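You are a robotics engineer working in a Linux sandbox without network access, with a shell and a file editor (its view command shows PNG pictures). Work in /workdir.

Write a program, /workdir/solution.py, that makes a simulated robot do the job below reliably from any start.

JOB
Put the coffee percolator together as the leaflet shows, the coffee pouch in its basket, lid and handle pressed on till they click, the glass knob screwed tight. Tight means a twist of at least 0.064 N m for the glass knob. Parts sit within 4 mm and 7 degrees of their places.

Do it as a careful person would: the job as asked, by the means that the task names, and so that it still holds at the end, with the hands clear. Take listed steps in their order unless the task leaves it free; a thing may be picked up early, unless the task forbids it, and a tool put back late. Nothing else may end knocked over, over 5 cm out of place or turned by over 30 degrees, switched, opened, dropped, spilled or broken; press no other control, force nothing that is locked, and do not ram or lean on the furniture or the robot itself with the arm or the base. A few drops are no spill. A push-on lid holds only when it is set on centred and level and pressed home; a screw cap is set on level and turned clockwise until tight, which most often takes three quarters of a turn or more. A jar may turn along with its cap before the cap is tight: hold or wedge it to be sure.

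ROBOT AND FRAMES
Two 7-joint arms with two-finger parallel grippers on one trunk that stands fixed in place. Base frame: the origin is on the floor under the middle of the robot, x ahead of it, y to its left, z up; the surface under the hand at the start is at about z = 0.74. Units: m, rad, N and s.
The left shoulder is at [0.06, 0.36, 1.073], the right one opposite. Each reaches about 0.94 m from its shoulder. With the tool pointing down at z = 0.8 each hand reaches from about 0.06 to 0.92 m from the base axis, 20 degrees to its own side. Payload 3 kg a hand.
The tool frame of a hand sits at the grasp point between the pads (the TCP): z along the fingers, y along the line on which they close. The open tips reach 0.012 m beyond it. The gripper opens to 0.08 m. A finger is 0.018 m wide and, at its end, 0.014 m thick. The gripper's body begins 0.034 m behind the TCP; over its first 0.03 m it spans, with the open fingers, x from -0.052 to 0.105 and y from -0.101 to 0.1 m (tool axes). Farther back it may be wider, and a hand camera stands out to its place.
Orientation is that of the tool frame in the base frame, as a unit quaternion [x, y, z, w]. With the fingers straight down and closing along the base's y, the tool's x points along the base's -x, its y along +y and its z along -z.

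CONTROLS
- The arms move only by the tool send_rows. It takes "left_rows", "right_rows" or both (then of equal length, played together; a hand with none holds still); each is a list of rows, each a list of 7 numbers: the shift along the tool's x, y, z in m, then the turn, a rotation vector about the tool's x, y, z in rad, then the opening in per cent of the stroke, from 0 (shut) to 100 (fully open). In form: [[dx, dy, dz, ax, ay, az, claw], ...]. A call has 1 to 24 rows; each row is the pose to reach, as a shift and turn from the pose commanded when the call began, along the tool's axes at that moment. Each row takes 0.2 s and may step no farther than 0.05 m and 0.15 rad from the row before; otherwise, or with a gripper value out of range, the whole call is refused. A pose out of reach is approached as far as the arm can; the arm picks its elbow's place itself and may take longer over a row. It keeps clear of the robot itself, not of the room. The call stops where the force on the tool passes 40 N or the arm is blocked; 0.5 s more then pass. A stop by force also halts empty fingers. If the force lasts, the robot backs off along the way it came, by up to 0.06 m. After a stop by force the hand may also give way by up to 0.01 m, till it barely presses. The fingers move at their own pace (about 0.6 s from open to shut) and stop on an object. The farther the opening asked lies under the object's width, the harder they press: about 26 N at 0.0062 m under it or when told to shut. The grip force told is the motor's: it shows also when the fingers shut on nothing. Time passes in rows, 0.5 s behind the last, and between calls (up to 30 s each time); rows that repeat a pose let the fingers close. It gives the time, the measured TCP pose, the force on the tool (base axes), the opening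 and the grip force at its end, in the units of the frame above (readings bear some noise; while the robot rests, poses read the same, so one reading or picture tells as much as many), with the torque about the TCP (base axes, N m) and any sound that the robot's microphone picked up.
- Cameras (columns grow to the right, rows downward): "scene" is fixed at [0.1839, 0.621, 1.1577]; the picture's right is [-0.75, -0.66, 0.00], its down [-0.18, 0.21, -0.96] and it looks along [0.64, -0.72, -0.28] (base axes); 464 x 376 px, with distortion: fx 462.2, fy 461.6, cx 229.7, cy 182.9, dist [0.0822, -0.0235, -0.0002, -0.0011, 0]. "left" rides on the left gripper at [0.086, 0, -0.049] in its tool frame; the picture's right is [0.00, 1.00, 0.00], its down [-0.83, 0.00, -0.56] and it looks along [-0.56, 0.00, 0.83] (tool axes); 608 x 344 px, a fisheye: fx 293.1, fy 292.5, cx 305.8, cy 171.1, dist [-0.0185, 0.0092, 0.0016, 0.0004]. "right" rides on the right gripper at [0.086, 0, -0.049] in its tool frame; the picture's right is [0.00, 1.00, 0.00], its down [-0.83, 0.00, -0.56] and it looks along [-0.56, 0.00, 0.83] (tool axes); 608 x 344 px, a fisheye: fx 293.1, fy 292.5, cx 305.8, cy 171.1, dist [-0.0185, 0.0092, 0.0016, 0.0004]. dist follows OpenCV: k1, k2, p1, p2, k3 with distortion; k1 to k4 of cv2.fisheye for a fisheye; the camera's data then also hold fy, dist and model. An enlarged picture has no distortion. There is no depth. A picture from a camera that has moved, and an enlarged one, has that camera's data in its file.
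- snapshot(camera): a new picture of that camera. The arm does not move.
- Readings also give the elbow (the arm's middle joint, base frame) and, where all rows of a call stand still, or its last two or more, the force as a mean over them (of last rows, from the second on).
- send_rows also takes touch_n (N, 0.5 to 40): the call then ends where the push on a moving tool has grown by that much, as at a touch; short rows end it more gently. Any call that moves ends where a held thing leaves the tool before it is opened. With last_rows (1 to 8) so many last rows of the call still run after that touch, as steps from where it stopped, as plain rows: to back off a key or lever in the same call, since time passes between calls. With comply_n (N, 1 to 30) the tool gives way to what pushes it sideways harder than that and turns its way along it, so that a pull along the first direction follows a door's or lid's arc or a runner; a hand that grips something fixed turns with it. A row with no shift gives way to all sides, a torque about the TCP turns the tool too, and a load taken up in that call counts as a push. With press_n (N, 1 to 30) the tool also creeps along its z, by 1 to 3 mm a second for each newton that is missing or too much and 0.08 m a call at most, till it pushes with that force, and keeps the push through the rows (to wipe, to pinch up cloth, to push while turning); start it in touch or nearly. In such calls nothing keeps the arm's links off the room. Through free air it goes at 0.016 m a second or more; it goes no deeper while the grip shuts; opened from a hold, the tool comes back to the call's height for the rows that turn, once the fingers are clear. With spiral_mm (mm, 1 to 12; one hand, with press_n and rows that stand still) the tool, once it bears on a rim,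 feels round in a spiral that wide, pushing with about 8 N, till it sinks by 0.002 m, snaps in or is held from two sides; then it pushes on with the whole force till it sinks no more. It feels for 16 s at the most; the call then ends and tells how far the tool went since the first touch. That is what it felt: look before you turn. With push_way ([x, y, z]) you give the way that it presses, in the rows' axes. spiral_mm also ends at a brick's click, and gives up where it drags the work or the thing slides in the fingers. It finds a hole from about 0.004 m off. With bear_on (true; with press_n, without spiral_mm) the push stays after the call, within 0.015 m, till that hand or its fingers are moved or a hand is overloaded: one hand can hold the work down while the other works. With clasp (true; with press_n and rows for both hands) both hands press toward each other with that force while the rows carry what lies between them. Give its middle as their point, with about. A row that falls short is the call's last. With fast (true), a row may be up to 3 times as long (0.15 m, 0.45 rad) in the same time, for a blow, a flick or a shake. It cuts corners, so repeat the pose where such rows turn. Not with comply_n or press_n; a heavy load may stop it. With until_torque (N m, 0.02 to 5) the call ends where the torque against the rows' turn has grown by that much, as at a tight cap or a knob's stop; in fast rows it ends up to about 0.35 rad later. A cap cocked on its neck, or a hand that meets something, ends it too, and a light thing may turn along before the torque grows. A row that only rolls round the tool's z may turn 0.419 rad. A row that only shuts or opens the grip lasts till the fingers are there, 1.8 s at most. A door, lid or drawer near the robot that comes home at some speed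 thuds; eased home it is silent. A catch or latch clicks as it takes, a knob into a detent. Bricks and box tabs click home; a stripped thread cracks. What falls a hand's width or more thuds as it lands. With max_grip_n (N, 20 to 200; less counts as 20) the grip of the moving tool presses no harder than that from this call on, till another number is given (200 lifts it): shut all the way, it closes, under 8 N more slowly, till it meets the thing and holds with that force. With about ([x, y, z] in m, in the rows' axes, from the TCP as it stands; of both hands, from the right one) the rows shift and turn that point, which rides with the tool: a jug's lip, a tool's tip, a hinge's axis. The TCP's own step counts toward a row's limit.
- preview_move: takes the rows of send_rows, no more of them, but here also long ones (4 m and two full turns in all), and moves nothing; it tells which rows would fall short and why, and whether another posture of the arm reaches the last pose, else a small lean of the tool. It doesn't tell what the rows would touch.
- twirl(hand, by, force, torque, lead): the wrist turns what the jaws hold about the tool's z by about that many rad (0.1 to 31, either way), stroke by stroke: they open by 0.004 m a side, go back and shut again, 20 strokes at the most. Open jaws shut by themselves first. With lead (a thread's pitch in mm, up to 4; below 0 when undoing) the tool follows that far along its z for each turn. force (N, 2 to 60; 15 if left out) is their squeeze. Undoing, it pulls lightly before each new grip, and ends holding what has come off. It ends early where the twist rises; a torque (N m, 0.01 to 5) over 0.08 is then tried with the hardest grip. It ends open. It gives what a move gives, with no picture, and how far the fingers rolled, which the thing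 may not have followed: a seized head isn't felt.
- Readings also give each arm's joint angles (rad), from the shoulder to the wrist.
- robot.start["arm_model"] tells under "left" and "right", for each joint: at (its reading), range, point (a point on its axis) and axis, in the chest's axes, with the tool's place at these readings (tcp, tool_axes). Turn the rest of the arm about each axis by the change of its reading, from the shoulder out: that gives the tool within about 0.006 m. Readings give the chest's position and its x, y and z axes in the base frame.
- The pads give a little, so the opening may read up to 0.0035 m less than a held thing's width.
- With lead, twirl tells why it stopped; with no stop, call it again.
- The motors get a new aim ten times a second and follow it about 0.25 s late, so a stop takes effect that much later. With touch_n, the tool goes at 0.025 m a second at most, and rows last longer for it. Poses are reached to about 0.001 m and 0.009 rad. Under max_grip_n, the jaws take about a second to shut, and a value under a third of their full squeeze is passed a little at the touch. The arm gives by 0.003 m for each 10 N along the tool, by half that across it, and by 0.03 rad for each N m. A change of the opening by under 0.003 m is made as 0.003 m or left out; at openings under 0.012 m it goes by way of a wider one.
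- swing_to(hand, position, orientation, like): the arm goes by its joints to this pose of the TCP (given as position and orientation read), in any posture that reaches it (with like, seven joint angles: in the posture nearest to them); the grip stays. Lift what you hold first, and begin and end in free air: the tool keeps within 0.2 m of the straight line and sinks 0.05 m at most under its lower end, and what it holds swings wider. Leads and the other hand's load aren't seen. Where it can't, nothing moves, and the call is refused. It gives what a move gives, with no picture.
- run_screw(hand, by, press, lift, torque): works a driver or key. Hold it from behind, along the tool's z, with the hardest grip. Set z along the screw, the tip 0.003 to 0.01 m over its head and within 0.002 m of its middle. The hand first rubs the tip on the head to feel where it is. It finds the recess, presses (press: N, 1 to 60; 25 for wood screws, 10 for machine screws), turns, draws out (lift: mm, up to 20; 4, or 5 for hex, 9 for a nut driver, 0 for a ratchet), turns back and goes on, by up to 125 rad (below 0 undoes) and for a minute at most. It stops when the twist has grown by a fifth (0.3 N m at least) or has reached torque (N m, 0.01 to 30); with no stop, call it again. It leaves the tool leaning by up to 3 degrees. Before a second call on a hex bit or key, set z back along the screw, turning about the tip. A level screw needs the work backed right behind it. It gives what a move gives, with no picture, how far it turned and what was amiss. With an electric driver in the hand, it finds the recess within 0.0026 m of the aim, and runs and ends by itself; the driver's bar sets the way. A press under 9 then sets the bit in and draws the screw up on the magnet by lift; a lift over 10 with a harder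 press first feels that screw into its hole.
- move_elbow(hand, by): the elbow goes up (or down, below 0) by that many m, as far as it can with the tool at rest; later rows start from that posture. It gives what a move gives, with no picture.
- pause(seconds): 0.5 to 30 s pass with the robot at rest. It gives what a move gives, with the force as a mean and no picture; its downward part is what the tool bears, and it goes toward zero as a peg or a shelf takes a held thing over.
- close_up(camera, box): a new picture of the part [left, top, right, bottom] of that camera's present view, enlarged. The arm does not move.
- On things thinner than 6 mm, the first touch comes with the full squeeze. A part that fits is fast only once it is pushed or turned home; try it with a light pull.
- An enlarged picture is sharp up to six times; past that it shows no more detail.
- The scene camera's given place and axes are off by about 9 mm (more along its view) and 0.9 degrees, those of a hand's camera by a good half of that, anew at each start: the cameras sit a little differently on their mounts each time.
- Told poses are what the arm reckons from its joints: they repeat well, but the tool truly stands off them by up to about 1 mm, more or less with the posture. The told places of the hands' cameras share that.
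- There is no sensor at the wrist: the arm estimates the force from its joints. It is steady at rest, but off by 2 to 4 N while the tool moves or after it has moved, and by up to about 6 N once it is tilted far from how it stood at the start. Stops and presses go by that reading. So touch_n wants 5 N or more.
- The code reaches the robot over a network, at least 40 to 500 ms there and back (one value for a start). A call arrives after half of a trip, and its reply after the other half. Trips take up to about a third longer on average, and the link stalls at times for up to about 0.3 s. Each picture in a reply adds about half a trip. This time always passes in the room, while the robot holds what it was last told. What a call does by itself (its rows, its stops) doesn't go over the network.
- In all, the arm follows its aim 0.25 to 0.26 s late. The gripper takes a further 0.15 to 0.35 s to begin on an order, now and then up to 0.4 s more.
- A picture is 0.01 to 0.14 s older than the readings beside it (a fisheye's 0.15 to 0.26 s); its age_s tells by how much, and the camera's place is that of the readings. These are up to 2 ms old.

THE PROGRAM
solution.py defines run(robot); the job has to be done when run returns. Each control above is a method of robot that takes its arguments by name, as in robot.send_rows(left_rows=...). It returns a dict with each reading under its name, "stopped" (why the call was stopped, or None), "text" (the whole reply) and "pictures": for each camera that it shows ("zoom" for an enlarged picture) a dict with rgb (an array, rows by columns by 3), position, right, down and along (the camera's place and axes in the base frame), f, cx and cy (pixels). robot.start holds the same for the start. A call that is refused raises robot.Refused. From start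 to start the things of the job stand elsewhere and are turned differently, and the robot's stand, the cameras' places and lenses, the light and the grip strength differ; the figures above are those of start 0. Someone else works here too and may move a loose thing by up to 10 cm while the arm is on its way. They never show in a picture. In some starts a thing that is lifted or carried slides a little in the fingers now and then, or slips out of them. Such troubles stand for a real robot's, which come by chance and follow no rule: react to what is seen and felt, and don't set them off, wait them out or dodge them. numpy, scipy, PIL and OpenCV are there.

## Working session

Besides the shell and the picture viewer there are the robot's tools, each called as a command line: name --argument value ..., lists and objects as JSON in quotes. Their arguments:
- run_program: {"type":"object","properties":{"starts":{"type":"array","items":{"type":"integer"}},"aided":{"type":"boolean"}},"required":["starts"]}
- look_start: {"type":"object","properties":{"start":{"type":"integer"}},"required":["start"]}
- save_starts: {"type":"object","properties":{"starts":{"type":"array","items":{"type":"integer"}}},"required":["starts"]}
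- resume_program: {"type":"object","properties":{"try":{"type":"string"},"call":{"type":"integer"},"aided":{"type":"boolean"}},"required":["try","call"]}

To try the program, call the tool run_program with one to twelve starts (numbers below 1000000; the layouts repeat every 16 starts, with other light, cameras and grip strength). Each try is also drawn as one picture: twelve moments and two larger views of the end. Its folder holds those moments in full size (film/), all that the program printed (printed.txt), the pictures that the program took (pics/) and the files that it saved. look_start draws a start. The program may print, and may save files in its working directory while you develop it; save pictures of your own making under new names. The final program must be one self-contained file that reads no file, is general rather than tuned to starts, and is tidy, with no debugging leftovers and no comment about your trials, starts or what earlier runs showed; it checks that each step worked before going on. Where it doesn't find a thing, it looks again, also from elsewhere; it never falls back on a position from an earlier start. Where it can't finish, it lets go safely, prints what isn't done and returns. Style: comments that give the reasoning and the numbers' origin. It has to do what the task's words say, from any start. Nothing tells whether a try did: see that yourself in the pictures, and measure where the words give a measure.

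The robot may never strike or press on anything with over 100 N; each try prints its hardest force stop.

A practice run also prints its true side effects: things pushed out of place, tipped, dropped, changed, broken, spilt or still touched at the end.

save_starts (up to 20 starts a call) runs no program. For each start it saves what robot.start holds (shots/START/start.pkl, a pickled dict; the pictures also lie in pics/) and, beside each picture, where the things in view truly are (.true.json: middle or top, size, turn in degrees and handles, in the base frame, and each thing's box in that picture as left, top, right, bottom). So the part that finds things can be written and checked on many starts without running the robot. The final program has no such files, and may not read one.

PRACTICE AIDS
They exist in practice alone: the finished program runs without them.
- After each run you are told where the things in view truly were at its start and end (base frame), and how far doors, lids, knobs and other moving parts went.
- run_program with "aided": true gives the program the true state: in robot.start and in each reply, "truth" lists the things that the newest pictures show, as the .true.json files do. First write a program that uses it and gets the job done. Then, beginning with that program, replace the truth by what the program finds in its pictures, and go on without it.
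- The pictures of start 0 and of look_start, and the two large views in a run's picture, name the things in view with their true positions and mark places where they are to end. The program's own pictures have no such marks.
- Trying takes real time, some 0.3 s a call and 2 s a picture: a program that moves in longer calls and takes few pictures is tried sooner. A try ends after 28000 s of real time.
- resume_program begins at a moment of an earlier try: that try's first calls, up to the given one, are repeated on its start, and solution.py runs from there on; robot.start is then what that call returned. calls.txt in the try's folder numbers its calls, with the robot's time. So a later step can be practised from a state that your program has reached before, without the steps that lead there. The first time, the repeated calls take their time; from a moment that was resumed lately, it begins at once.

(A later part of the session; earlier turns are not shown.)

```bash
cd /workdir && sed -n 481,960p solution.py
```

```text
            way = unit(line[1, :2] - line[0, :2]) @ plane
            rows.append(np.column_stack([pot.foot + line[:, :2] @ plane, np.tile(way, (8, 1)), line[:, 2]]))
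    return np.split(np.vstack(rows), [3, 6], axis=1)


def pot_yaw(views, pot):
    """The way the pot's pin faces: where the outlines of its tubes meet the most edges."""
    def score(view, yaw):
        centres, ways, radii = tubes(pot, yaw)
        sideways = radii * unit(np.cross(ways, view.eye - centres))
        points, ways = np.vstack([centres - sideways, centres + sideways]), np.vstack([ways, ways])
        shown = view.shows(points) & ~POT.shape.hides(pot, points, view.eye)
        if not shown.any():
            return 0.0
        return shown.sum() * view.support(points[shown], ways[shown], np.zeros((1, 3)), 3 * MM)[0]

    return max(np.radians(np.arange(-180, 180, 2)), key=lambda yaw: sum(score(view, yaw) for view in views))


def middle(part, place):
    return place.along(part.shape.height / 2)


def at_rest(part, place, free=False):
    """The measured place, put down on the table. Only the stem is long enough to lie at any
    slope, unless the spot is free: on the rim of its foot, with its tip propped on something or
    out over the edge."""
    if not place.lies():
        return Place(at_height(place.foot, TABLE), UP, place.match)
    axis = place.axis if part is STEM and not free else sloping(bearing(place.axis), part.slope)
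    place = Place(middle(part, place) - axis * part.shape.height / 2, axis, place.match)
    skin = part.shape.surface(place)
    bearers = skin[(skin - place.foot) @ axis < 0.01] if part is STEM else skin
    return place.moved((TABLE - bearers[:, 2].min()) * UP)


def resting_places(part, fallen):
    """The ways the part is laid out or, once fallen, can rest, with its middle over the origin."""
    axes = [UP] if part is not HANDLE or fallen else []
    if part is HANDLE or fallen and part.waist:
        axes += [sloping(angle, part.slope) for angle in np.radians(np.arange(0, 360, 30 if part is SPRING else 10))]
    return [at_rest(part, Place(-axis * part.shape.height / 2, axis)).moved(-TABLE * UP) for axis in axes]


def face(part, place):
    """Points that have the part's colour: on its face or, if it lies, along its axis."""
    if place.lies():
        return np.linspace(place.along(0.1 * part.shape.height), place.along(0.9 * part.shape.height), 10)
    return place.foot + ring(*np.array(part.face) * MM, 10)


def sightings(view, covered, part, spots, fallen):
    """The likeliest places of the part among these spots of the table, in one wide view. The
    pixels that other parts cover, and the shadows at their edges, are left out."""
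    member = part.colour(*view.colours) * (1 - cv2.dilate(covered, disc(3)))
    near = cv2.dilate(member, np.ones((5, 5)))
    peaks = []
    for rest in resting_places(part, fallen):
        marks = face(part, rest)
        # Two of the marks are enough to rule out nearly all of the table.
        likely = spots[sample(near, view.pixels(spots + marks[2::5, None])).max(axis=0) > 0.5]
        likely = likely[view.shows(likely + marks.mean(axis=0))]
        share = sample(member, view.pixels(likely + marks[:, None])).mean(axis=0)
        likely, share = likely[share > 0.55], share[share > 0.55]  # most of the face has the colour
        # Within a tile of 5 cm the same edges show, so they are worked out once for it.
        tiles = np.floor(likely[:, :2] / 0.05) @ [1000, 1]
        for tile in np.unique(tiles):
            inside = tiles == tile
            centre = likely[inside].mean(axis=0)
            points, ways = part.shape.edges(rest.moved(centre), view.eye, (part.shape.radius + part.shape.height) / 14)
            scores = share[inside] * view.support(points, ways, likely[inside] - centre, 3 * MM)
            best = scores.argmax()
            peaks.append((scores[best], share[inside][best], rest.moved(likely[inside][best])))
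    found = []
    for _, share, place in sorted(peaks, key=lambda peak: -peak[0]):
        # Some wood shows round a real part; a drawing on the leaflet has only paper round it.
        around = at_height(middle(part, place), TABLE) + ring(part.shape.radius + 0.01, 0, 16)
        on_wood = sample(1 - view.grey, view.pixels(around)).mean() > 0.2
        if on_wood and len(found) < 5 and all(gap(place.foot, other.foot) > 0.015 for other in found):
            lean = 0.15 if place.lies() else 0.0  # about one step of the resting places
            reach = 3 * MM + lean * part.shape.height / 2
            place = fit([view], part.shape, place, (5 * MM, 5 * MM, 4 * MM), lean, reach=reach)
            shown = view.shows(part.shape.edges(place, view.eye, 3 * MM)[0]).mean()
            found.append(replace(place, match=place.match * share * shown))
    return found


# ----------------------------------------------------------------------------------- hands


class Mishap(Exception):
    """A step went wrong, in a way that a new look and a new try may mend."""


# From the task: the camera's place and axes in the tool frame, and how far the tips stand out.
CAMERA = np.array([0.086, 0.0, -0.049])
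CAMERA_AXES = unit(np.array([[0, 1, 0], [-0.83, 0, -0.56], [-0.56, 0, 0.83]]))
TIPS = 0.012
# From the arm's model: the wrist lies behind the TCP and off the tool's axis, and at most so
# far from the shoulder.
WRIST_BEHIND, WRIST_ASIDE, STRETCH = 0.207, 0.088, 0.719
# By the pictures the forearm ends in a housing this far beside the wrist, toward the other arm.
HOUSING = 0.08


@dataclass(frozen=True)
class Pose:
    """Where the TCP is and how the hand is held. At yaw 0 the fingers point down with the
    camera on the robot's side. tilt swings the tips away from the camera's side, and roll
    lowers one finger. The yaw isn't wrapped, so it also tells how the wrist is wound."""
    position: np.ndarray
    yaw: float
    tilt: float = 0.0
    roll: float = 0.0

    @cached_property
    def axes(self):
        return Rotation.from_euler("ZXY", [self.yaw, self.roll, np.pi - self.tilt]).as_matrix()

    def angles(self):
        return np.array([self.yaw, self.tilt, self.roll])

    def moved(self, shift):
        return replace(self, position=self.position + shift)

    def outward(self, points):
        """Points of the tool frame in the base frame."""
        return self.position + points @ self.axes.T

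    def inward(self, points):
        return (points - self.position) @ self.axes

    def putting(self, point, target):
        """The hand held like this, with this point of the tool frame at the target."""
        return self.moved(target - self.outward(point))

    def way_to(self, goal, step):
        """Poses at even steps to the goal. Turns of 0.1 rad keep within the rows' limit, also
        in a long call about a changing axis."""
        shift, spin = goal.position - self.position, goal.angles() - self.angles()
        count = int(max(np.linalg.norm(shift) / step, np.abs(spin).sum() / 0.1)) + 1
        return [Pose(self.position + share * shift, *(self.angles() + share * spin))
                for share in np.arange(1, count + 1) / count]


def hand_boxes(opening):
    """The hand as boxes in the tool frame, each by two corners in mm. The first five, which
    are pads, fingers and palm, are those that the camera can see."""
    y = opening / 2 / MM
    return MM * np.array([[(-9, y, -9), (9, y + 15, 12)], [(-9, -y - 15, -9), (9, -y, 12)],
                          [(-11, y, -40), (11, y + 27, -9)], [(-11, -y - 27, -40), (11, -y, -9)],
                          [(-20, -104, -110), (20, 104, -35)],
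                          [(-54, -16, -88), (-29, 16, -43)],  # the box behind the palm
                          [(20, -14, -100), (110, 14, -62)], [(76, -14, -75), (98, 14, -45)],  # the camera
                          [(-48, -90, -WRIST_BEHIND / MM), (48, 90, -110)]])


@lru_cache(maxsize=None)
def hand_skin(opening):
    faces = []
    for low, high in hand_boxes(opening):
        lines = [np.linspace(a, b, int((b - a) / (2 * SKIN)) + 2) for a, b in zip(low, high)]
        points = np.array(list(product(*lines)))
        faces.append(points[(np.isclose(points, low) | np.isclose(points, high)).any(axis=1)])
    return np.vstack(faces)


def hand_screen(pose, opening):
    def hides(points, eye):
        start = pose.inward(eye)
        # Grown by 1.5 mm, lest a finger's own outline be taken for a part's.
        boxes = hand_boxes(opening)[:5, :, None] + np.array([-1.5 * MM, 1.5 * MM])[:, None, None]
        crossings = (boxes - start) / (pose.inward(points) - start + 1e-12)
        enter, leave = crossings.min(axis=1).max(axis=-1), crossings.max(axis=1).min(axis=-1)
        return ((enter < leave) & (enter < 1) & (leave > 0)).any(axis=0)
    return hides


# The under side of a ball as thick as the forearm: its radius of 55 mm, and 15 mm for how the
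# wrist shifts with the elbow's place.
FOREARM = np.vstack([ring(0.07 * np.sin(a), -0.07 * np.cos(a), int(40 * np.sin(a)) + 1)
                     for a in np.linspace(0, np.pi / 2, 9)])


class Arm:
    """One arm, its camera and what it holds."""

    def __init__(self, robot, name):
        self.robot, self.name, self.side = robot, name, 1 if name == "left" else -1
        self.shoulder = np.array([0.06, 0.36 * self.side, 1.073])
        self.lens = robot.start["pictures"][name]
        self.mount, self.calibrated = np.zeros(6), False
        self.pose, self.opening = Pose(np.zeros(3), 0.0), 0.08
        # The part held, the pose and width of its grip, its place and skin in the tool frame.
        self.part = self.taken = self.span = self.hold = self.load = None
        self.clicked = False  # whether a catch has been heard to take
        self.read(robot.start)

    def read(self, reply):
        yaw, roll, pitch = Rotation.from_quat(reply[self.name + "_orientation"]).as_euler("ZXY")
        self.pose = Pose(np.array(reply[self.name + "_position"]), self.pose.yaw + wrap(yaw - self.pose.yaw),
                         wrap(np.pi - pitch), roll)
        self.width = reply[self.name + "_width"]
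        self.clicked |= "snap" in reply["text"].partition("heard")[2]
        if self.part and self.width < self.span / 2:
            part, self.part = self.part, None
            raise Mishap(f"the {part.name} is not in the fingers")

    # -- what it can reach

    def azimuth(self, point):
        return bearing(point - self.shoulder)

    def yaws(self, point):
        """The hand's yaws at a point, in steps of 15 degrees. By the arm's model the last joint
        goes 164 degrees either way from a middle that lies 45 degrees inward."""
        return self.azimuth(point) + np.radians(-45 * self.side + np.arange(-150, 151, 15))

    def wrist(self, pose):
        behind = pose.outward(-WRIST_BEHIND * UP)
        inward = self.shoulder - behind
        return behind + WRIST_ASIDE * unit(inward - (inward @ pose.axes[:, 2]) * pose.axes[:, 2])

    def spare_reach(self, pose):
        return STRETCH - np.linalg.norm(self.wrist(pose) - self.shoulder)

    def reaches(self, pose):
        """Whether it can take this pose near the table. The wrist doesn't bend far enough for
        a hand that points away from the shoulder by over 43 degrees."""
        outward = pose.axes[:, 2] @ heading(self.azimuth(pose.position))
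        return self.spare_reach(pose) > 5 * MM and outward < np.sin(np.radians(43))

    def within_reach(self, pose, spare):
        """The pose, drawn back toward the shoulder if it leaves less reach than this to spare."""
        return pose.moved(min(0.0, self.spare_reach(pose) - spare) * heading(self.azimuth(pose.position)))

    def works_at(self, pot):
        """Whether it can hold the longest part upright over a pot here, with reach to spare."""
        return self.spare_reach(Pose(pot.along(POT.shape.height + STEM.grip + 0.03), 0.0)) > 0.02

    def skin(self, pose, opening):
        """Points on hand and forearm. The elbow is always up, so the straight line from the
        wrist to the shoulder is the lowest that the forearm can be."""
        wrist = self.wrist(pose)
        back = unit(self.shoulder - wrist)
        housing = wrist + HOUSING * self.side * unit(np.cross(back, pose.axes[:, 2]))
        balls = [end + FOREARM + k * 0.06 * back for end in (wrist, housing) for k in range(4)]
        return np.vstack([pose.outward(hand_skin(round(opening, 3))), *balls])

    def body(self, pose):
        """The same with the load."""
        if not self.part:
            return self.skin(pose, self.opening)
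        return np.vstack([self.skin(pose, self.span), pose.outward(self.load)])

    # -- moves

    def send(self, poses, **options):
        """One call through these poses. The rows count from the measured pose while the arm
        adds them to the commanded one, so each call also takes out the error of the last."""
        rows = [[*self.pose.inward(pose.position), *Rotation.from_matrix(self.pose.axes.T @ pose.axes).as_rotvec(),
                 100 * self.opening / 0.08] for pose in poses]
        reply = self.robot.send_rows(**{self.name + "_rows": np.array(rows).tolist()}, **options)
        self.read(reply)
        return reply

    def follow(self, goals, step=0.04):
        """Go through free air by way of these poses, in calls of at most 24 rows."""
        goals, end = list(goals), goals[-1]
        for _ in range(10):
            rows, last = [], self.pose
            while goals and len(rows) < 24:
                rows += last.way_to(goals[0], step)
                last = goals.pop(0) if len(rows) <= 24 else last
            stopped = self.send(rows[:24])["stopped"]
            if stopped:
                raise Mishap(f"the {self.name} arm stopped: {stopped}")
            if not goals and np.linalg.norm(self.pose.position - end.position) < 4 * MM:
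                return
            goals = goals or [end]
        raise Mishap(f"the {self.name} arm fell short")

    def settle(self, goal, tolerance):
        """Go to a pose close by, exactly; with a load, it is its foot that counts. Play in the
        joints leaves some 0.5 mm after each move, by chance, so it may take a few tries."""
        point = self.hold.foot if self.part else np.zeros(3)
        self.follow([goal], 0.02)
        for _ in range(6):
            if gap(self.pose.outward(point), goal.outward(point)) < tolerance:
                return
            self.send([self.pose.putting(point, goal.outward(point))])

    def feel(self, z, force=8, step=4 * MM):
        """Go straight down to this height of the TCP, or till the push has grown by force. The
        reading is off by up to 4 N on the move, so less than twice that would stop on nothing."""
        rows = self.pose.way_to(replace(self.pose, position=at_height(self.pose.position, z)), step)
        for first in range(0, len(rows), 24):
            if self.send(rows[first:first + 24], touch_n=force)["stopped"]:
                break

    def rise(self, height):
        self.follow([self.within_reach(self.pose.moved(height * UP), 0.003)], 0.02)

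    def unwind(self):
        """Back to the posture of the start, with the elbow up. The arm picks its elbow's place
        itself, and over many moves that drifts till a joint is at its end."""
        self.read(self.robot.swing_to(hand=self.name, position=self.pose.position.tolist(),
                                      orientation=Rotation.from_matrix(self.pose.axes).as_quat().tolist(),
                                      like=list(self.robot.start["arm_model"][self.name]["at"])))

    def set_jaws(self, opening, **options):
        self.opening = opening
        self.send([self.pose], **options)

    def grip(self, part, place, skin, span):
        """Shut on the part, which is that wide there. The soft pouch gets the lightest grip."""
        self.set_jaws(0.0, max_grip_n=20 if part is POUCH else 200)
        # By the task the pads give by 3.5 mm, and the pouch gives by a tenth of its width.
        if not -0.0035 - span / 10 < self.width - span < 0.003 or self.width < 0.001:
            raise Mishap(f"the fingers shut on {self.width / MM:.0f} mm, which isn't the {part.name}")
        self.note_grip(part, place, skin, span)

    def note_grip(self, part, place, skin, span):
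        self.part, self.taken, self.span = part, self.pose, span
        self.note_hold(place, skin)

    def note_hold(self, place, skin):
        self.hold, self.load = Place(self.pose.inward(place.foot), place.axis @ self.pose.axes), self.pose.inward(skin)

    def held(self, pose=None):
        """Where the load is, with the hand where it is or at this pose."""
        pose = pose or self.pose
        return Place(pose.outward(self.hold.foot), pose.axes @ self.hold.axis)

    def upright(self, foot, yaw):
        """The pose that holds the part upright with its foot at this point."""
        x, y, z = self.hold.axis
        return Pose(foot, yaw, np.arctan2(-x, -z), np.arcsin(y)).putting(self.hold.foot, foot)

    def release(self):
        self.part = None
        self.set_jaws(gape(self.span))

    # -- pictures

    def zoom(self, box):
        """A view of this box of the camera's picture."""
        picture = self.robot.close_up(camera=self.name, box=[int(edge) for edge in box])["pictures"]["zoom"]
        return View(picture, self.mount, hand_screen(self.pose, self.width))

    def rest(self):
        """A fisheye's picture is up to 0.26 s old and the arm still swings after a move."""
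        self.read(self.robot.pause(seconds=0.5))

    def look(self, points, margin):
        """An enlarged picture of these points with a margin round them."""
        x, y, z = ((self.pose.inward(points) - CAMERA) @ CAMERA_AXES.T).T
        # A fisheye puts a point as far from the picture's middle as its angle from the axis.
        pixels = self.lens["f"] * np.arctan2(np.hypot(x, y), z)[:, None] * unit(np.column_stack([x, y]))
        low, high = pixels.min(axis=0), pixels.max(axis=0)
        size = np.array(self.lens["rgb"].shape[1::-1])
        # Under 29 pixels to each side the picture would be enlarged over six times.
        half = np.clip((high - low).max() / 2 + self.lens["f"] * margin / z.mean(), 29, size.min() / 2)
        centre = np.clip((low + high) / 2 + [self.lens["cx"], self.lens["cy"]], half, size - half)
        return self.zoom([*(centre - half), *(centre + half)])


def gape(span):
    """How far the jaws open round a thing this wide: 8 mm to each side."""
    return min(0.08, span + 0.016)


# ----------------------------------------------------------------------------------- table


class Relief:
    """How high some points stand over the table, as a map, grown by a margin."""

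    CELL, CORNER, SIZE = 3 * MM, np.array([0.2, -0.9]), np.array([330, 560])

    def __init__(self, points, margin):
        heights = np.zeros(self.SIZE[::-1], np.float32)
        x, y = np.clip(np.round(self.cells(points)).astype(int), 0, self.SIZE - 1).T
        np.maximum.at(heights, (y, x), points[:, 2] - TABLE + margin)
        self.heights = cv2.dilate(heights, disc((margin + SKIN / 2) / self.CELL))

    def cells(self, points):
        return (points[:, :2] - self.CORNER) / self.CELL

    def headroom(self, points):
        """How far these points could go down before one meets something."""
        return (points[:, 2] - TABLE - sample(self.heights, self.cells(points))).min()


@dataclass(frozen=True)
class Grasp:
    """direct: held like this, the part can go on to the pot or, if it has fallen, be stood up."""
    arm: Arm
    pose: Pose
    opening: float
    direct: bool
    cost: float


# The hand's tilts. Beyond them the camera or the box behind the palm comes down to the table.
TILTS = np.radians([0, 10, -10, 18, -18, 26, -26, 34, -34, -42])
# What it costs to pass other things this close, and to set a part down and take it anew.
CROWDING = ((0.02, 0.0), (0.01, 1.0), (0.005, 3.0), (0.002, 12.0))
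RELAY = 6.0
BETWEEN = np.array([0.64, 0.0])  # the middle of where both hands reach, pointing down
# How far over the table from its shoulder a hand gets: pointing down, leaning, and with the stem.
NEAR, FAR, FARTHEST = 0.79, 0.87, 0.97


def awkwardness(arm, pose, tilt, play):
    """Best is a hand at this tilt with reach to spare, little play between jaws and part, and
    the wrist not wound up."""
    return (5 * abs(pose.tilt - tilt) + 10 * abs(pose.roll) + 50 * max(0, 0.05 - arm.spare_reach(pose)) + 50 * play
            + 0.3 * abs(pose.yaw - arm.azimuth(pose.position)))


def wall_grips(arm, pot, height):
    """The ways to hold the open pot, with one finger inside. Near the rim its wall is 48.2 mm
    out and leans by 0.048 rad. Like the next two, this gives poses and openings."""
    for yaw, side, tilt in product(arm.yaws(pot.foot), (1, -1), TILTS[:5]):
        wall = pot.along(height) + 0.0482 * heading(yaw + side * np.pi / 2)
        yield Pose(wall, yaw, tilt, 0.048 * side), gape(POT.width)


def standing_grips(arm, part, place, tilts):
    """A leaning hand holds the part higher up, so that the pads' corners keep as clear as ever."""
    for yaw, tilt in product(arm.yaws(place.foot), tilts):
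        pose = Pose(np.zeros(3), yaw, tilt)
        rise = -pose.outward(pad_corners(0))[:, 2].min() - TIPS
        yield pose.moved(place.along(part.grip + rise)), gape(part.width)


def lying_grips(arm, part, place, *choices):
    """The choices are: how far from its foot it is taken; the hand's yaw against its axis, which
    may be askew since the jaws turn it as they shut; the hand's tilt; and its roll."""
    yaws = arm.yaws(place.foot)
    for along, spin, tilt, roll in product(*choices):
        # The tips stay 2 mm over the table, and have to get 3 mm under its axis.
        if place.along(along)[2] < TABLE + 5 * MM:
            continue
        yaw = yaws.mean() + wrap(bearing(place.axis) + spin - yaws.mean())
        # Askew, the pads meet it by their edges, up to 17 mm from the TCP. If one of them passes
        # its end, the other one flicks it away.
        if yaws[0] <= yaw <= yaws[-1] and min(along, part.shape.height - along) > 0.008 + 0.032 * abs(np.sin(spin)):
            pose, opening = Pose(place.along(along), yaw, tilt, roll), gape(part.width) + 0.03 * abs(np.sin(spin))
            rise = max(-3 * MM, TABLE + 2 * MM - pose.outward(pad_corners(opening))[:, 2].min())
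            yield pose.moved(rise / pose.axes[2, 2] * pose.axes[:, 2]), opening


def hoeing(hold, yaw, point):
    """The pose that holds the stem out like a hoe, with the lower edge of its foot at the point.
    The hand leans as far as it can, 42 degrees; the foot's cone then stands about upright."""
    pose = Pose(np.zeros(3), yaw, np.radians(42))
    down = pose.inward(-UP)
    return pose.putting(hold.foot + STEM.shape.radius * unit(down - (down @ hold.axis) * hold.axis), point)


@lru_cache(maxsize=None)
def pad_corners(opening):
    return np.array([corner for box in hand_boxes(opening)[:2] for corner in product(*box.T)])


class Table:
    """What is known to stand where, and the ways and grips that keep clear of it."""

    def __init__(self, arms):
        self.arms = arms
        self.places = {}  # of the pot and of the parts that lie loose
        self.yaw = 0.0    # of the pot's pin
        self.fitted = []
        self.walls = np.zeros((0, 3))  # the tops of all else: leaflet, stove, other people's things
        self.strangers = Relief(self.walls, 0.0)  # the walls as they were before anything could fall
        self.front = 0.0
        self.duds = []    # sightings that a close look didn't bear out
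```

```bash
cd /workdir && sed -n 961,1420p solution.py
```

```text
    def without(self, part):
        table = copy(self)
        table.places = {other: place for other, place in self.places.items() if other is not part}
        return table

    def seat(self, part):
        """The part's place on the pot."""
        out = PIN_OUT if part is HANDLE else 0.0
        return Place(self.places[POT].along(part.seat) + out * heading(self.yaw), UP)

    def skin(self, part):
        skins = [part.shape.surface(self.places[part])]
        if part is POT:
            skins += [self.tube_skin(), *(inner.shape.surface(self.seat(inner)) for inner in self.fitted)]
        return np.vstack(skins)

    def tube_skin(self):
        centres, _, radii = tubes(self.places[POT], self.yaw)
        return np.vstack([centres + radii * way for way in (UP, -UP, *ring(1, 0, 8))])

    def obstacles(self):
        return np.vstack([self.walls, *(self.skin(part) for part in self.places)])

    def distance(self, points):
        """The level distance from the nearer shoulder."""
        return np.min([gap(points, arm.shoulder) for arm in self.arms], axis=0)

    def screens(self):
        return [part.shape.screen(place) for part, place in self.places.items()]

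    # -- from wide views

    def survey(self, views):
        """Find the front edge, the pot, the loose parts and the walls anew."""
        self.front = np.median([front_edge(view) for view in views])
        near = TABLE_SPOTS[self.distance(TABLE_SPOTS) < FARTHEST]
        self.places, covered = {}, [np.zeros(view.size, np.float32) for view in views]
        # A small part looks like a piece of a big one, so the big ones claim their pixels first.
        # Sightings with under 0.6 of their edges, and fallen parts, have to wait for a second round.
        for fallen, part in product((False, True), (POT, LID, BASKET, STEM, POUCH, PLATE, KNOB, HANDLE, SPRING)):
            if part in self.fitted or part in self.places:
                continue
            # The stem's weight is in its foot, so it can lie with its middle out over the edge.
            spots = near[near[:, 0] > self.front - (0.03 if fallen and part is STEM else 0.0)]
            seen = [(view, place) for view, mask in zip(views, covered)
                    for place in sightings(view, mask, part, spots, fallen)]
            place = max((replace(place, match=self.credit(part, view, place, seen)) for view, place in seen),
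                        key=lambda place: place.match, default=None)
            if not place or place.match < (0.3 if fallen or part is POT else 0.6):
                continue
            if part is POT:
                self.yaw = pot_yaw(views, place)
            self.places[part] = at_rest(part, place)
            covered = [np.maximum(mask, view.silhouette(self.skin(part))) for view, mask in zip(views, covered)]
        self.walls = walls(views, covered, self.front)

    def credit(self, part, view, place, seen):
        """A sighting counts for more where another view has it too, and for less where it has
        misled before or where something else has stood from the start."""
        def same(other):
            return gap(middle(part, place), middle(part, other)) < 0.02

        second = max((other.match for source, other in seen if source is not view and same(other)), default=0.0)
        doubts = sum(name is part and same(dud) for name, dud in self.duds)
        doubts += self.strangers.headroom(at_height(middle(part, place), TABLE)[None]) < 0
        return (place.match + second / 2) * 0.6 ** doubts

    def sure_of(self, part):
        """Whether it was sighted well enough. Nothing else looks like the pot, even with its lid on."""
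        return part in self.places and self.places[part].match > (0.5 if part is POT else 0.75)

    # -- plans

    def handhold(self, part):
        """What the fingers shut on to take the part: the closed pot goes by its lid or knob."""
        return self.fitted[-1] if part is POT and LID in self.fitted else part

    def direct_grips(self, arm, part):
        """The ways to hold a part so that it can go on to the pot or, if it has fallen, be stood
        up; and the ways to hold the pot."""
        place, top = self.places[part], self.handhold(part)
        if top is POT:  # with the basket in, only the tips find room, 2.5 mm over the plate
            return wall_grips(arm, place, PLATE.seat + 4.5 * MM + TIPS if BASKET in self.fitted else POT.grip)
        if part is POT:
            return standing_grips(arm, top, self.seat(top), TILTS)
        # To come upright, a lying part has to have its top on the camera's side. The handle is
        # fitted by the right hand, held level. The others are stood on the table, which the hand
        # only gets near enough to if it leans the other way now.
        if part is HANDLE:
            fits = place.lies() and arm.name == "right"
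            return lying_grips(arm, part, place, [part.waist], [np.pi], [0], [0]) if fits else ()
        if place.lies():
            return lying_grips(arm, part, place, [part.waist], [np.pi], TILTS[TILTS > 0.3], [0])
        fits = POT in self.places and arm.works_at(self.places[POT])
        return standing_grips(arm, part, place, [0]) if fits else ()

    def relay_grips(self, arm, part):
        """The ways to hold a part just to move it."""
        place = self.places[part]
        if part is POT:
            return ()
        if not place.lies():
            return standing_grips(arm, part, place, TILTS)
        # A long part in a tight spot may have to be taken by an end, askew, or with a rolled hand.
        ends = [share * part.shape.height for share in (0.27, 0.85) if part in (STEM, HANDLE)]
        spins = np.add.outer([0, np.pi], [0, 0.25, -0.25, 0.5, -0.5]).ravel()
        return lying_grips(arm, part, place, [part.waist, *ends], spins, TILTS, (0, 0.2, -0.2))

    def offers(self, part, direct):
        """The grasps that are in reach, cheapest first, before crowding is counted."""
        snug = gape(self.handhold(part).width)
        tilt = max(TILTS) if direct and part is not HANDLE and self.places[part].lies() else 0.0
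        grips, extra = (self.direct_grips, 0.0) if direct else (self.relay_grips, RELAY)
        grasps = [Grasp(arm, pose, opening, direct, extra + awkwardness(arm, pose, tilt, opening - snug))
                  for arm in self.arms if arm.calibrated
                  for pose, opening in grips(arm, part) if arm.reaches(pose)]
        return sorted(grasps, key=lambda grasp: grasp.cost)

    def grasp(self, part, limit=np.inf, relay=True):
        """The cheapest way to take the part that is clear and costs less than limit, or None."""
        best, reliefs = None, []
        for direct in (True, False):
            for offer in self.offers(part, direct) if direct or relay and limit > RELAY else ():
                if offer.cost >= limit:
                    break
                if not reliefs:
                    points = self.without(part).obstacles()
                    points = np.vstack([points, self.tube_skin()]) if part is POT else points
                    reliefs = [(Relief(points, margin), extra) for margin, extra in CROWDING]
                skin = offer.arm.skin(offer.pose, offer.opening)
                cost = offer.cost + next((extra for relief, extra in reliefs if relief.headroom(skin) > 0), np.inf)
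                if cost < limit:
                    best, limit = replace(offer, cost=cost), cost
        return best

    def outliers(self):
        """The loose parts that only a leaning hand gets at, if any does. The stem, which is to
        rake them in, doesn't count."""
        return [part for part, place in self.places.items()
                if part not in (POT, STEM) and self.distance(middle(part, place)) > NEAR]

    def stroke(self, arm, part):
        """The poses between which this hand, holding the stem, draws in a part that is about as
        far off as the fingers get, or farther; or None. The foot passes 5 mm over the table."""
        centre = at_height(middle(part, self.places[part]), TABLE + 5 * MM)
        if part not in self.outliers() or self.distance(centre) < FAR - 0.02:
            return None
        hold = Place(STEM.grip * UP, -UP) if STEM in self.places else arm.hold
        hoe = STEM.shape.surface(hold)
        own, others = Relief(self.skin(part), 2 * MM), Relief(self.without(STEM).without(part).obstacles(), 2 * MM)
        for aside in sorted(np.linspace(-0.8, 0.8, 17), key=abs):
            yaw = arm.azimuth(centre) + aside
            behind = (hoeing(hold, yaw, centre + out * heading(yaw)) for out in np.arange(0, 0.2, 2 * MM))
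            start = next(pose for pose in behind if own.headroom(pose.outward(hoe)) > 0)
            end = hoeing(hold, yaw, centre - (gap(centre, arm.shoulder) - FAR + 0.04) * heading(yaw))
            bodies = (np.vstack([arm.skin(pose, STEM.width), pose.outward(hoe)]) for pose in end.way_to(start, 0.01))
            if arm.reaches(start) and all(others.headroom(body) > 0 for body in bodies):
                return start, end
        return None

    def rakes(self, part):
        """Whether the hand that would take the stem can draw the part in with it."""
        grasp = STEM in self.places and not self.places[STEM].lies() and self.grasp(STEM, relay=False)
        return grasp and self.stroke(grasp.arm, part)

    def served(self, which=all):
        """Whether all hands, or any, work at the pot."""
        return which(arm.works_at(self.places[POT]) for arm in self.arms)

    def room(self):
        """How far the loose parts keep from the pot's axis."""
        return min((gap(self.places[POT].foot, place.along(end)) for part, place in self.places.items()
                    if part is not POT for end in (0, part.shape.height)), default=np.inf)

    def crowd(self):
        """The loose parts that lie between the hands, from the middle outward."""
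        apart = {part: gap(middle(part, place), BETWEEN) for part, place in self.places.items() if part is not POT}
        return sorted((part for part in apart if apart[part] < 0.2), key=apart.get)

    def movable(self, part, test):
        """Whether the part can be taken and set down such that the table then passes the test."""
        grasp = self.grasp(part)
        if not grasp:
            return False
        arm = copy(grasp.arm)
        arm.pose = grasp.pose
        arm.note_grip(part, self.places[part], self.skin(part), self.handhold(part).width)
        return self.without(part).berth(arm, arm.pose, arm.pose.position, test) is not None

    def berth(self, arm, model, wish, suits):
        """A pose like the model, as near as can be to a wished point, that sets the held part on
        a free spot such that suits approves of the table as it would then be. Or None."""
        part, relief = arm.part, Relief(self.obstacles(), 0.015)
        centre, lies = middle(part, arm.hold), arm.held(model).lies()
        # Down till the part stands on the table, or the hand is 2 mm over it.
        lowest = min(model.outward(arm.load)[:, 2].min(), arm.skin(model, arm.span)[:, 2].min() - 2 * MM)
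        # The table is known to be there before the robot, and between the things that stand on it.
        sides = [-0.25, 0.25, arm.taken.outward(centre)[1], *(place.foot[1] for place in self.places.values())]
        spots = at_height([0.72, 0.0], model.outward(centre)[2] + TABLE - lowest) + grid((0.18, 0.6, 0), 0.015)
        spots = spots[(spots[:, 1] > min(sides) - 0.05) & (spots[:, 1] < max(sides) + 0.01)]
        for spot in spots[np.argsort(gap(spots, wish))]:
            for yaw in sorted(arm.yaws(spot), key=lambda yaw: abs(yaw - model.yaw)):
                pose = replace(model, yaw=yaw).putting(centre, spot)
                load = pose.outward(arm.load)
                base = load[load[:, 2] < load[:, 2].min() + 0.03]
                if relief.headroom(load) < -3 * MM or base[:, 0].min() < self.front + 0.015:
                    break
                if arm.reaches(pose) and relief.headroom(arm.skin(pose, gape(arm.span))) > -3 * MM:
                    if suits(self.after(arm, pose)):
                        return pose
                    if not lies:  # it stands the same at any yaw
                        break
        return None

    def after(self, arm, pose):
        """The table as it is once the held part has been let go at this pose."""
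        table = copy(self)
        table.places = {**self.places, arm.part: at_rest(arm.part, replace(arm.held(pose), match=1.0), free=True)}
        if arm.part is POT:
            table.yaw += pose.yaw - arm.taken.yaw
        return table

    def route(self, arm, goal):
        """The way to the goal, each pose raised till hand and load are clear. A load stays low,
        so that it takes no harm if it slips; an empty hand goes over the top of any part."""
        def placed(pose, z):
            return arm.within_reach(replace(pose, position=at_height(pose.position, z)), 0.004)

        def need(pose, z):
            return z + 0.01 - relief.headroom(arm.body(placed(pose, z)))

        relief = Relief(self.obstacles(), 0.015)
        poses = [arm.pose, *arm.pose.way_to(goal, 0.02)]
        floor = TABLE if arm.part else TABLE + KNOB.seat + KNOB.shape.height + 0.02
        heights = [max(floor, min(poses[0].position[2], pose.position[2])) for pose in poses]
        # The arm cuts corners, so it is up a step early and stays up a step late.
        sinks = 0.03 * np.maximum(np.abs(np.subtract.outer(*[np.arange(len(poses))] * 2)) - 1, 0)
        # A pose that is out of reach is drawn in, the more so the lower it is. That may bring it
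        # over other things, so it is checked again once it has been raised.
        for _ in range(2):
            heights = np.maximum(heights, (list(map(need, poses, heights)) - sinks).max(axis=1))
        end = max(goal.position[2], need(goal, goal.position[2]))
        return list(map(placed, [poses[0], *poses, goal, goal], [heights[0], *heights, heights[-1], end]))


def front_edge(view):
    """The x of the table's front edge: the best straight line across the view near the robot."""
    line = np.array([0.52, view.eye[1], TABLE]) + grid((0, 0.12, 0), 6 * MM)
    shifts = grid((0.08, 0, 0), 2 * MM)
    return line[0, 0] + shifts[view.support(line, np.tile([0, 1, 0], (len(line), 1)), shifts, 4 * MM).argmax(), 0]


def walls(views, covered, front):
    """The tops of whatever is neither table nor a known part. Each such patch counts as a convex
    block, as high as the level at which the views see wood through it."""
    unknown = [view.grey * (1 - cv2.dilate(known, disc(8))) for view, known in zip(views, covered)]
    bare = [1 - cv2.morphologyEx(view.grey, cv2.MORPH_CLOSE, disc(10)) for view in views]

    def seen(masks, points):
        return np.any([(sample(mask, view.pixels(points)) > 0.5) & view.shows(points)
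                       for view, mask in zip(views, masks)], axis=0)

    spots = np.array([0.8, -0.1, TABLE]) + grid((0.3, 0.78, 0), 6 * MM)  # all that a hand can pass over
    rising = (spots[:, 0] > front + 0.01) & seen(unknown, spots) & ~seen(bare, spots)
    taken = rising.astype(np.uint8).reshape(len(np.unique(spots[:, 0])), -1)
    for _ in range(13):  # to 1.0 m, the top of the leaflet
        spots[rising, 2] += 0.02
        rising[rising] = ~seen(bare, spots[rising])
    for outline in cv2.findContours(taken, cv2.RETR_EXTERNAL, cv2.CHAIN_APPROX_SIMPLE)[0]:
        inside = cv2.fillConvexPoly(np.zeros_like(taken), cv2.convexHull(outline), 1).ravel() > 0
        spots[inside, 2] = spots[inside, 2].max()
        if spots[inside, 0].min() > 0.8 and spots[inside, 2].max() > 0.95:
            # What stands so tall at the back is a leaflet. It leans back by 30 degrees; 26 are counted on.
            depth = 6 * MM * np.cumsum(inside.reshape(taken.shape), axis=0).ravel()
            spots[inside, 2] = np.minimum(spots[inside, 2], TABLE + 0.02 + 2 * depth[inside])
    return spots[spots[:, 2] > TABLE]


# ------------------------------------------------------------------------------------- job


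SEEN = 0.35         # a close look finds at least this share of the edges of a part that is there
SEATED = 0.8        # on the pot it takes more: what lies under a part has up to 0.7 of its edges
HOVER = 0.07        # from this high over its grip, a part is in the middle of the hand's picture
OVER_POT = 0.99     # the same height for the top of the pot
# What is wished for when a thing is set down, and what will do: how far the parts keep from
# the pot's axis, and how much the next grasp costs.
ROOMS = (0.16, 0.145, 0.13, 0.115, 0.1, 0.0)
LIMITS = (1.3, RELAY, np.inf)
# The right hand brings the handle level from its own side, so the pin is to face that way.
HANDLE_YAW = np.radians(-105)
STROKE = 2.4        # of the wrist on the knob: as much as fits slowly into the rows of one call


def below(z):
    """A screen for all that lies under this height."""
    return lambda points, eye: points[:, 2] < z


class Job:
    def __init__(self, robot):
        self.robot = robot
        self.arms = self.left, self.right = Arm(robot, "left"), Arm(robot, "right")
        self.table = Table(self.arms)
        # numpy raises ValueError where a picture holds nothing to measure.
        self.troubles = (Mishap, robot.Refused, ValueError)

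    def clicked(self):
        return self.left.clicked or self.right.clicked

    # -- getting about

    def park(self, arm):
        """Before its shoulder and over everything, out of the other arm's way."""
        home = Pose(np.array([0.45, 0.43 * arm.side, 1.06]), 0.0)
        if np.linalg.norm(arm.pose.position - home.position) > 0.01:
            arm.follow(self.table.route(arm, home))
            arm.unwind()

    def go(self, arm, goal):
        """To the goal, or as low over it as is clear."""
        self.park(self.left if arm is self.right else self.right)
        arm.follow(self.table.route(arm, goal))

    def descend(self, arm, z):
        """Down to a height at which nothing should be in the way."""
        if arm.pose.position[2] > z + MM:
            arm.feel(z)
        if arm.pose.position[2] > z + 3 * MM:
            raise Mishap(f"the {arm.name} hand met something on its way down")

    def by_nearness(self):
        """The arms, the one nearer to the pot first."""
        return sorted(self.arms, key=lambda arm: gap(arm.shoulder, self.table.places[POT].foot))

    def yaw_at_pot(self, arm, wish, spare=0):
        """The nearest yaw that the hand can take there, with spare steps left to turn clockwise."""
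        return min(arm.yaws(self.table.places[POT].foot)[spare:], key=lambda yaw: abs(wrap(yaw - wish)))

    # -- looking

    def search(self, *parts):
        """Look over the whole table, and from other places too till the pot and these parts are
        found for sure. From 35 cm up, four views that are 23 cm apart show most of it twice."""
        table, views = self.table, []
        for x, shift in ((0.67, 0.0), (0.62, 0.11), (0.70, -0.08)):
            for arm, ys in ((self.left, (0.27, 0.04)), (self.right, (-0.19, -0.42))):
                for y in ys:
                    self.go(arm, arm.within_reach(Pose(np.array([x, y + shift, 1.09]), 0.0, -0.25), 0.02))
                    arm.rest()
                    height, width = arm.lens["rgb"].shape[:2]
                    views.append(arm.zoom([(width - height) / 2, 0, (width + height) / 2, height]))
            table.survey(views)
            if all(part in table.fitted or table.sure_of(part) for part in (POT, *parts)):
                break
        if POT not in table.places:
            raise Mishap("the pot is nowhere to be seen")

    def look_in_pot(self, part):
        """Settle whether the part is in its place. One that slipped may have dropped there or,
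        if it is too long or wide to get lost, be stuck beside it."""
        arm = self.by_nearness()[0]
        if part not in self.table.fitted:
            self.table.fitted.append(part)
        if self.is_seated(arm, part):
            self.table.places.pop(part, None)
        else:
            self.table.fitted.remove(part)
            if part in (STEM, BASKET, POUCH, PLATE, LID) and arm.works_at(self.table.places[POT]):
                self.retrieve(arm, part)

    def calibrate(self, arm):
        """The cameras sit up to 6 mm off their told places, and the bores leave half a
        millimetre. The pot's rim, seen from all sides and two heights, tells the error."""
        pot, views = self.table.places[POT], []
        for spin, z, x, y in ((0, 1.04, 0, 0.06), (0, 1.04, 0, -0.06), (0, 0.95, 0, 0), (1.4, 0.98, 0.03, 0),
                              (2.8, 0.95, 0, 0), (2.8, 1.04, 0.03, 0), (1.4, 1.04, 0, 0)):
            pose = Pose(at_height(pot.foot, z), arm.azimuth(pot.foot) - arm.side * spin)
            self.go(arm, arm.within_reach(pose.moved(pose.axes @ [x, y, 0]), 0.02))
            arm.rest()
            views.append(arm.look(pot.foot + RIM, 0.012))
        mount, pot, miss = calibrate(views, POT.shape, pot, [below(TABLE + POT.grip)])
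        if miss > 1.5 * MM:
            raise Mishap(f"the {arm.name} camera's views of the pot differ by {miss / MM:.0f} mm")
        arm.mount, arm.calibrated, self.table.places[POT] = mount, True, pot

    def find(self, arm, part):
        """Measure a part on the table from where the hand is."""
        place = self.table.places[part]
        arm.rest()
        view = arm.look(part.shape.surface(place), 0.015)
        if part is POT:
            self.find_pot(view)
            return self.table.places[POT]
        centre, screens = middle(part, place), self.table.without(part).screens()
        spans = (0.015, 0.015, 0.01 if part is STEM and place.lies() else 0.0)

        def best(guesses):
            """In a near tie, as between the two ends of the spring, it lies as was thought."""
            results = [locate([view], part.shape, guess, spans, 0.08 if guess.lies() else 0.0, screens)
                       for guess in guesses]
            return max(results, key=lambda result: result.match + 0.03 * result.axis @ place.axis)

        # From afar, a lying part has ends that look alike and a rough bearing, and the small
        # spring looks the same any way up. Seen as it truly is, it has 0.9 of its edges.
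        spins = np.add.outer([0, np.pi], [0, 0.12, -0.12]).ravel() if place.lies() else [0]
        found = best(place.turned(spin, centre) for spin in spins)
        if part is SPRING and found.match < 0.86:
            found = best([found, *(rest.moved(at_height(centre, TABLE)) for rest in resting_places(part, True))])
        # Stray edges pass more easily for those of a rough part, and wood grain for the handle's.
        if found.match < (0.55 if part in ROUGH else 0.5 if part is HANDLE else SEEN):
            self.table.duds.append((part, place))
            raise Mishap(f"the {part.name} is not where it was seen")
        self.table.places[part] = at_rest(part, found)
        return self.table.places[part]

    def find_pot(self, view, screens=()):
        """Measure the pot by its rim, or by the lid that covers it. The height is left as
        measured: the errors of a view drop out between things that were measured in it."""
        table = self.table
        top = LID if LID in table.fitted else POT
        if KNOB in table.fitted:
            screens = [*screens, KNOB.shape.screen(table.seat(KNOB))]
        found = locate([view], top.shape, table.seat(top), (0.012, 0.012, 2 * MM),
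                       screens=[below(TABLE + POT.grip), *screens])
        if found.match < SEEN:
            raise Mishap(f"the {top.name} is not where it was seen")
        table.places[POT] = at_rest(POT, found)
        return Place(found.along(-top.seat), UP)

    def measure_load(self, arm):
        """Measure the held part, which may have slid in the fingers or swung round between the
        pads. Near the pot and the table the hand has room to make up for a lean of 0.1 rad."""
        part, guess = arm.part, arm.held()
        view = arm.look(part.shape.surface(guess), 0.012)
        if part in ROUGH:
            tries = [locate([view], part.shape, guess.moved(-slide * UP), (3 * MM, 3 * MM, 0))
                     for slide in np.linspace(0, 0.015, 6)]
        else:
            tries = [locate([view], part.shape, arm.held(replace(arm.pose, tilt=arm.pose.tilt + swing)),
                            (8 * MM, 8 * MM, 0.01), 0.04) for swing in np.linspace(-0.45, 0.45, 7)]
        held = max(tries, key=lambda place: place.match)
        if part in ROUGH:
            # Only its line of sight is sure. The fingers take a part within 1.5 mm, so it has slid
            # down that line only if it would else be nearer to the camera than that.
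            sight, level, back = middle(part, held) - view.eye, heading(arm.pose.yaw), guess.foot - held.foot
            held = held.moved(sight * max(back[2] / sight[2], (back @ level - 1.5 * MM) / (sight @ level)))
        if held.match >= SEEN:
            arm.note_hold(held, part.shape.surface(held))
        if held.match < SEEN or held.axis @ guess.axis < np.cos(0.1):
            raise Mishap(f"the {part.name} hangs askew in the fingers")

    def is_seated(self, arm, part):
        """Look, if need be from a second side, whether the part sits in its place."""
        table = self.table
        for swing in (0.0, 2.0):
            yaw = self.yaw_at_pot(arm, (table.yaw + np.pi if part is HANDLE else arm.pose.yaw) + swing)
            # The deeper it lies in the pot, the steeper the look has to be.
            over = at_height(table.seat(part).foot, OVER_POT) + (0.03 if part in (STEM, SPRING) else 0) * heading(yaw)
            self.go(arm, arm.within_reach(Pose(over, yaw), 0.01))
```

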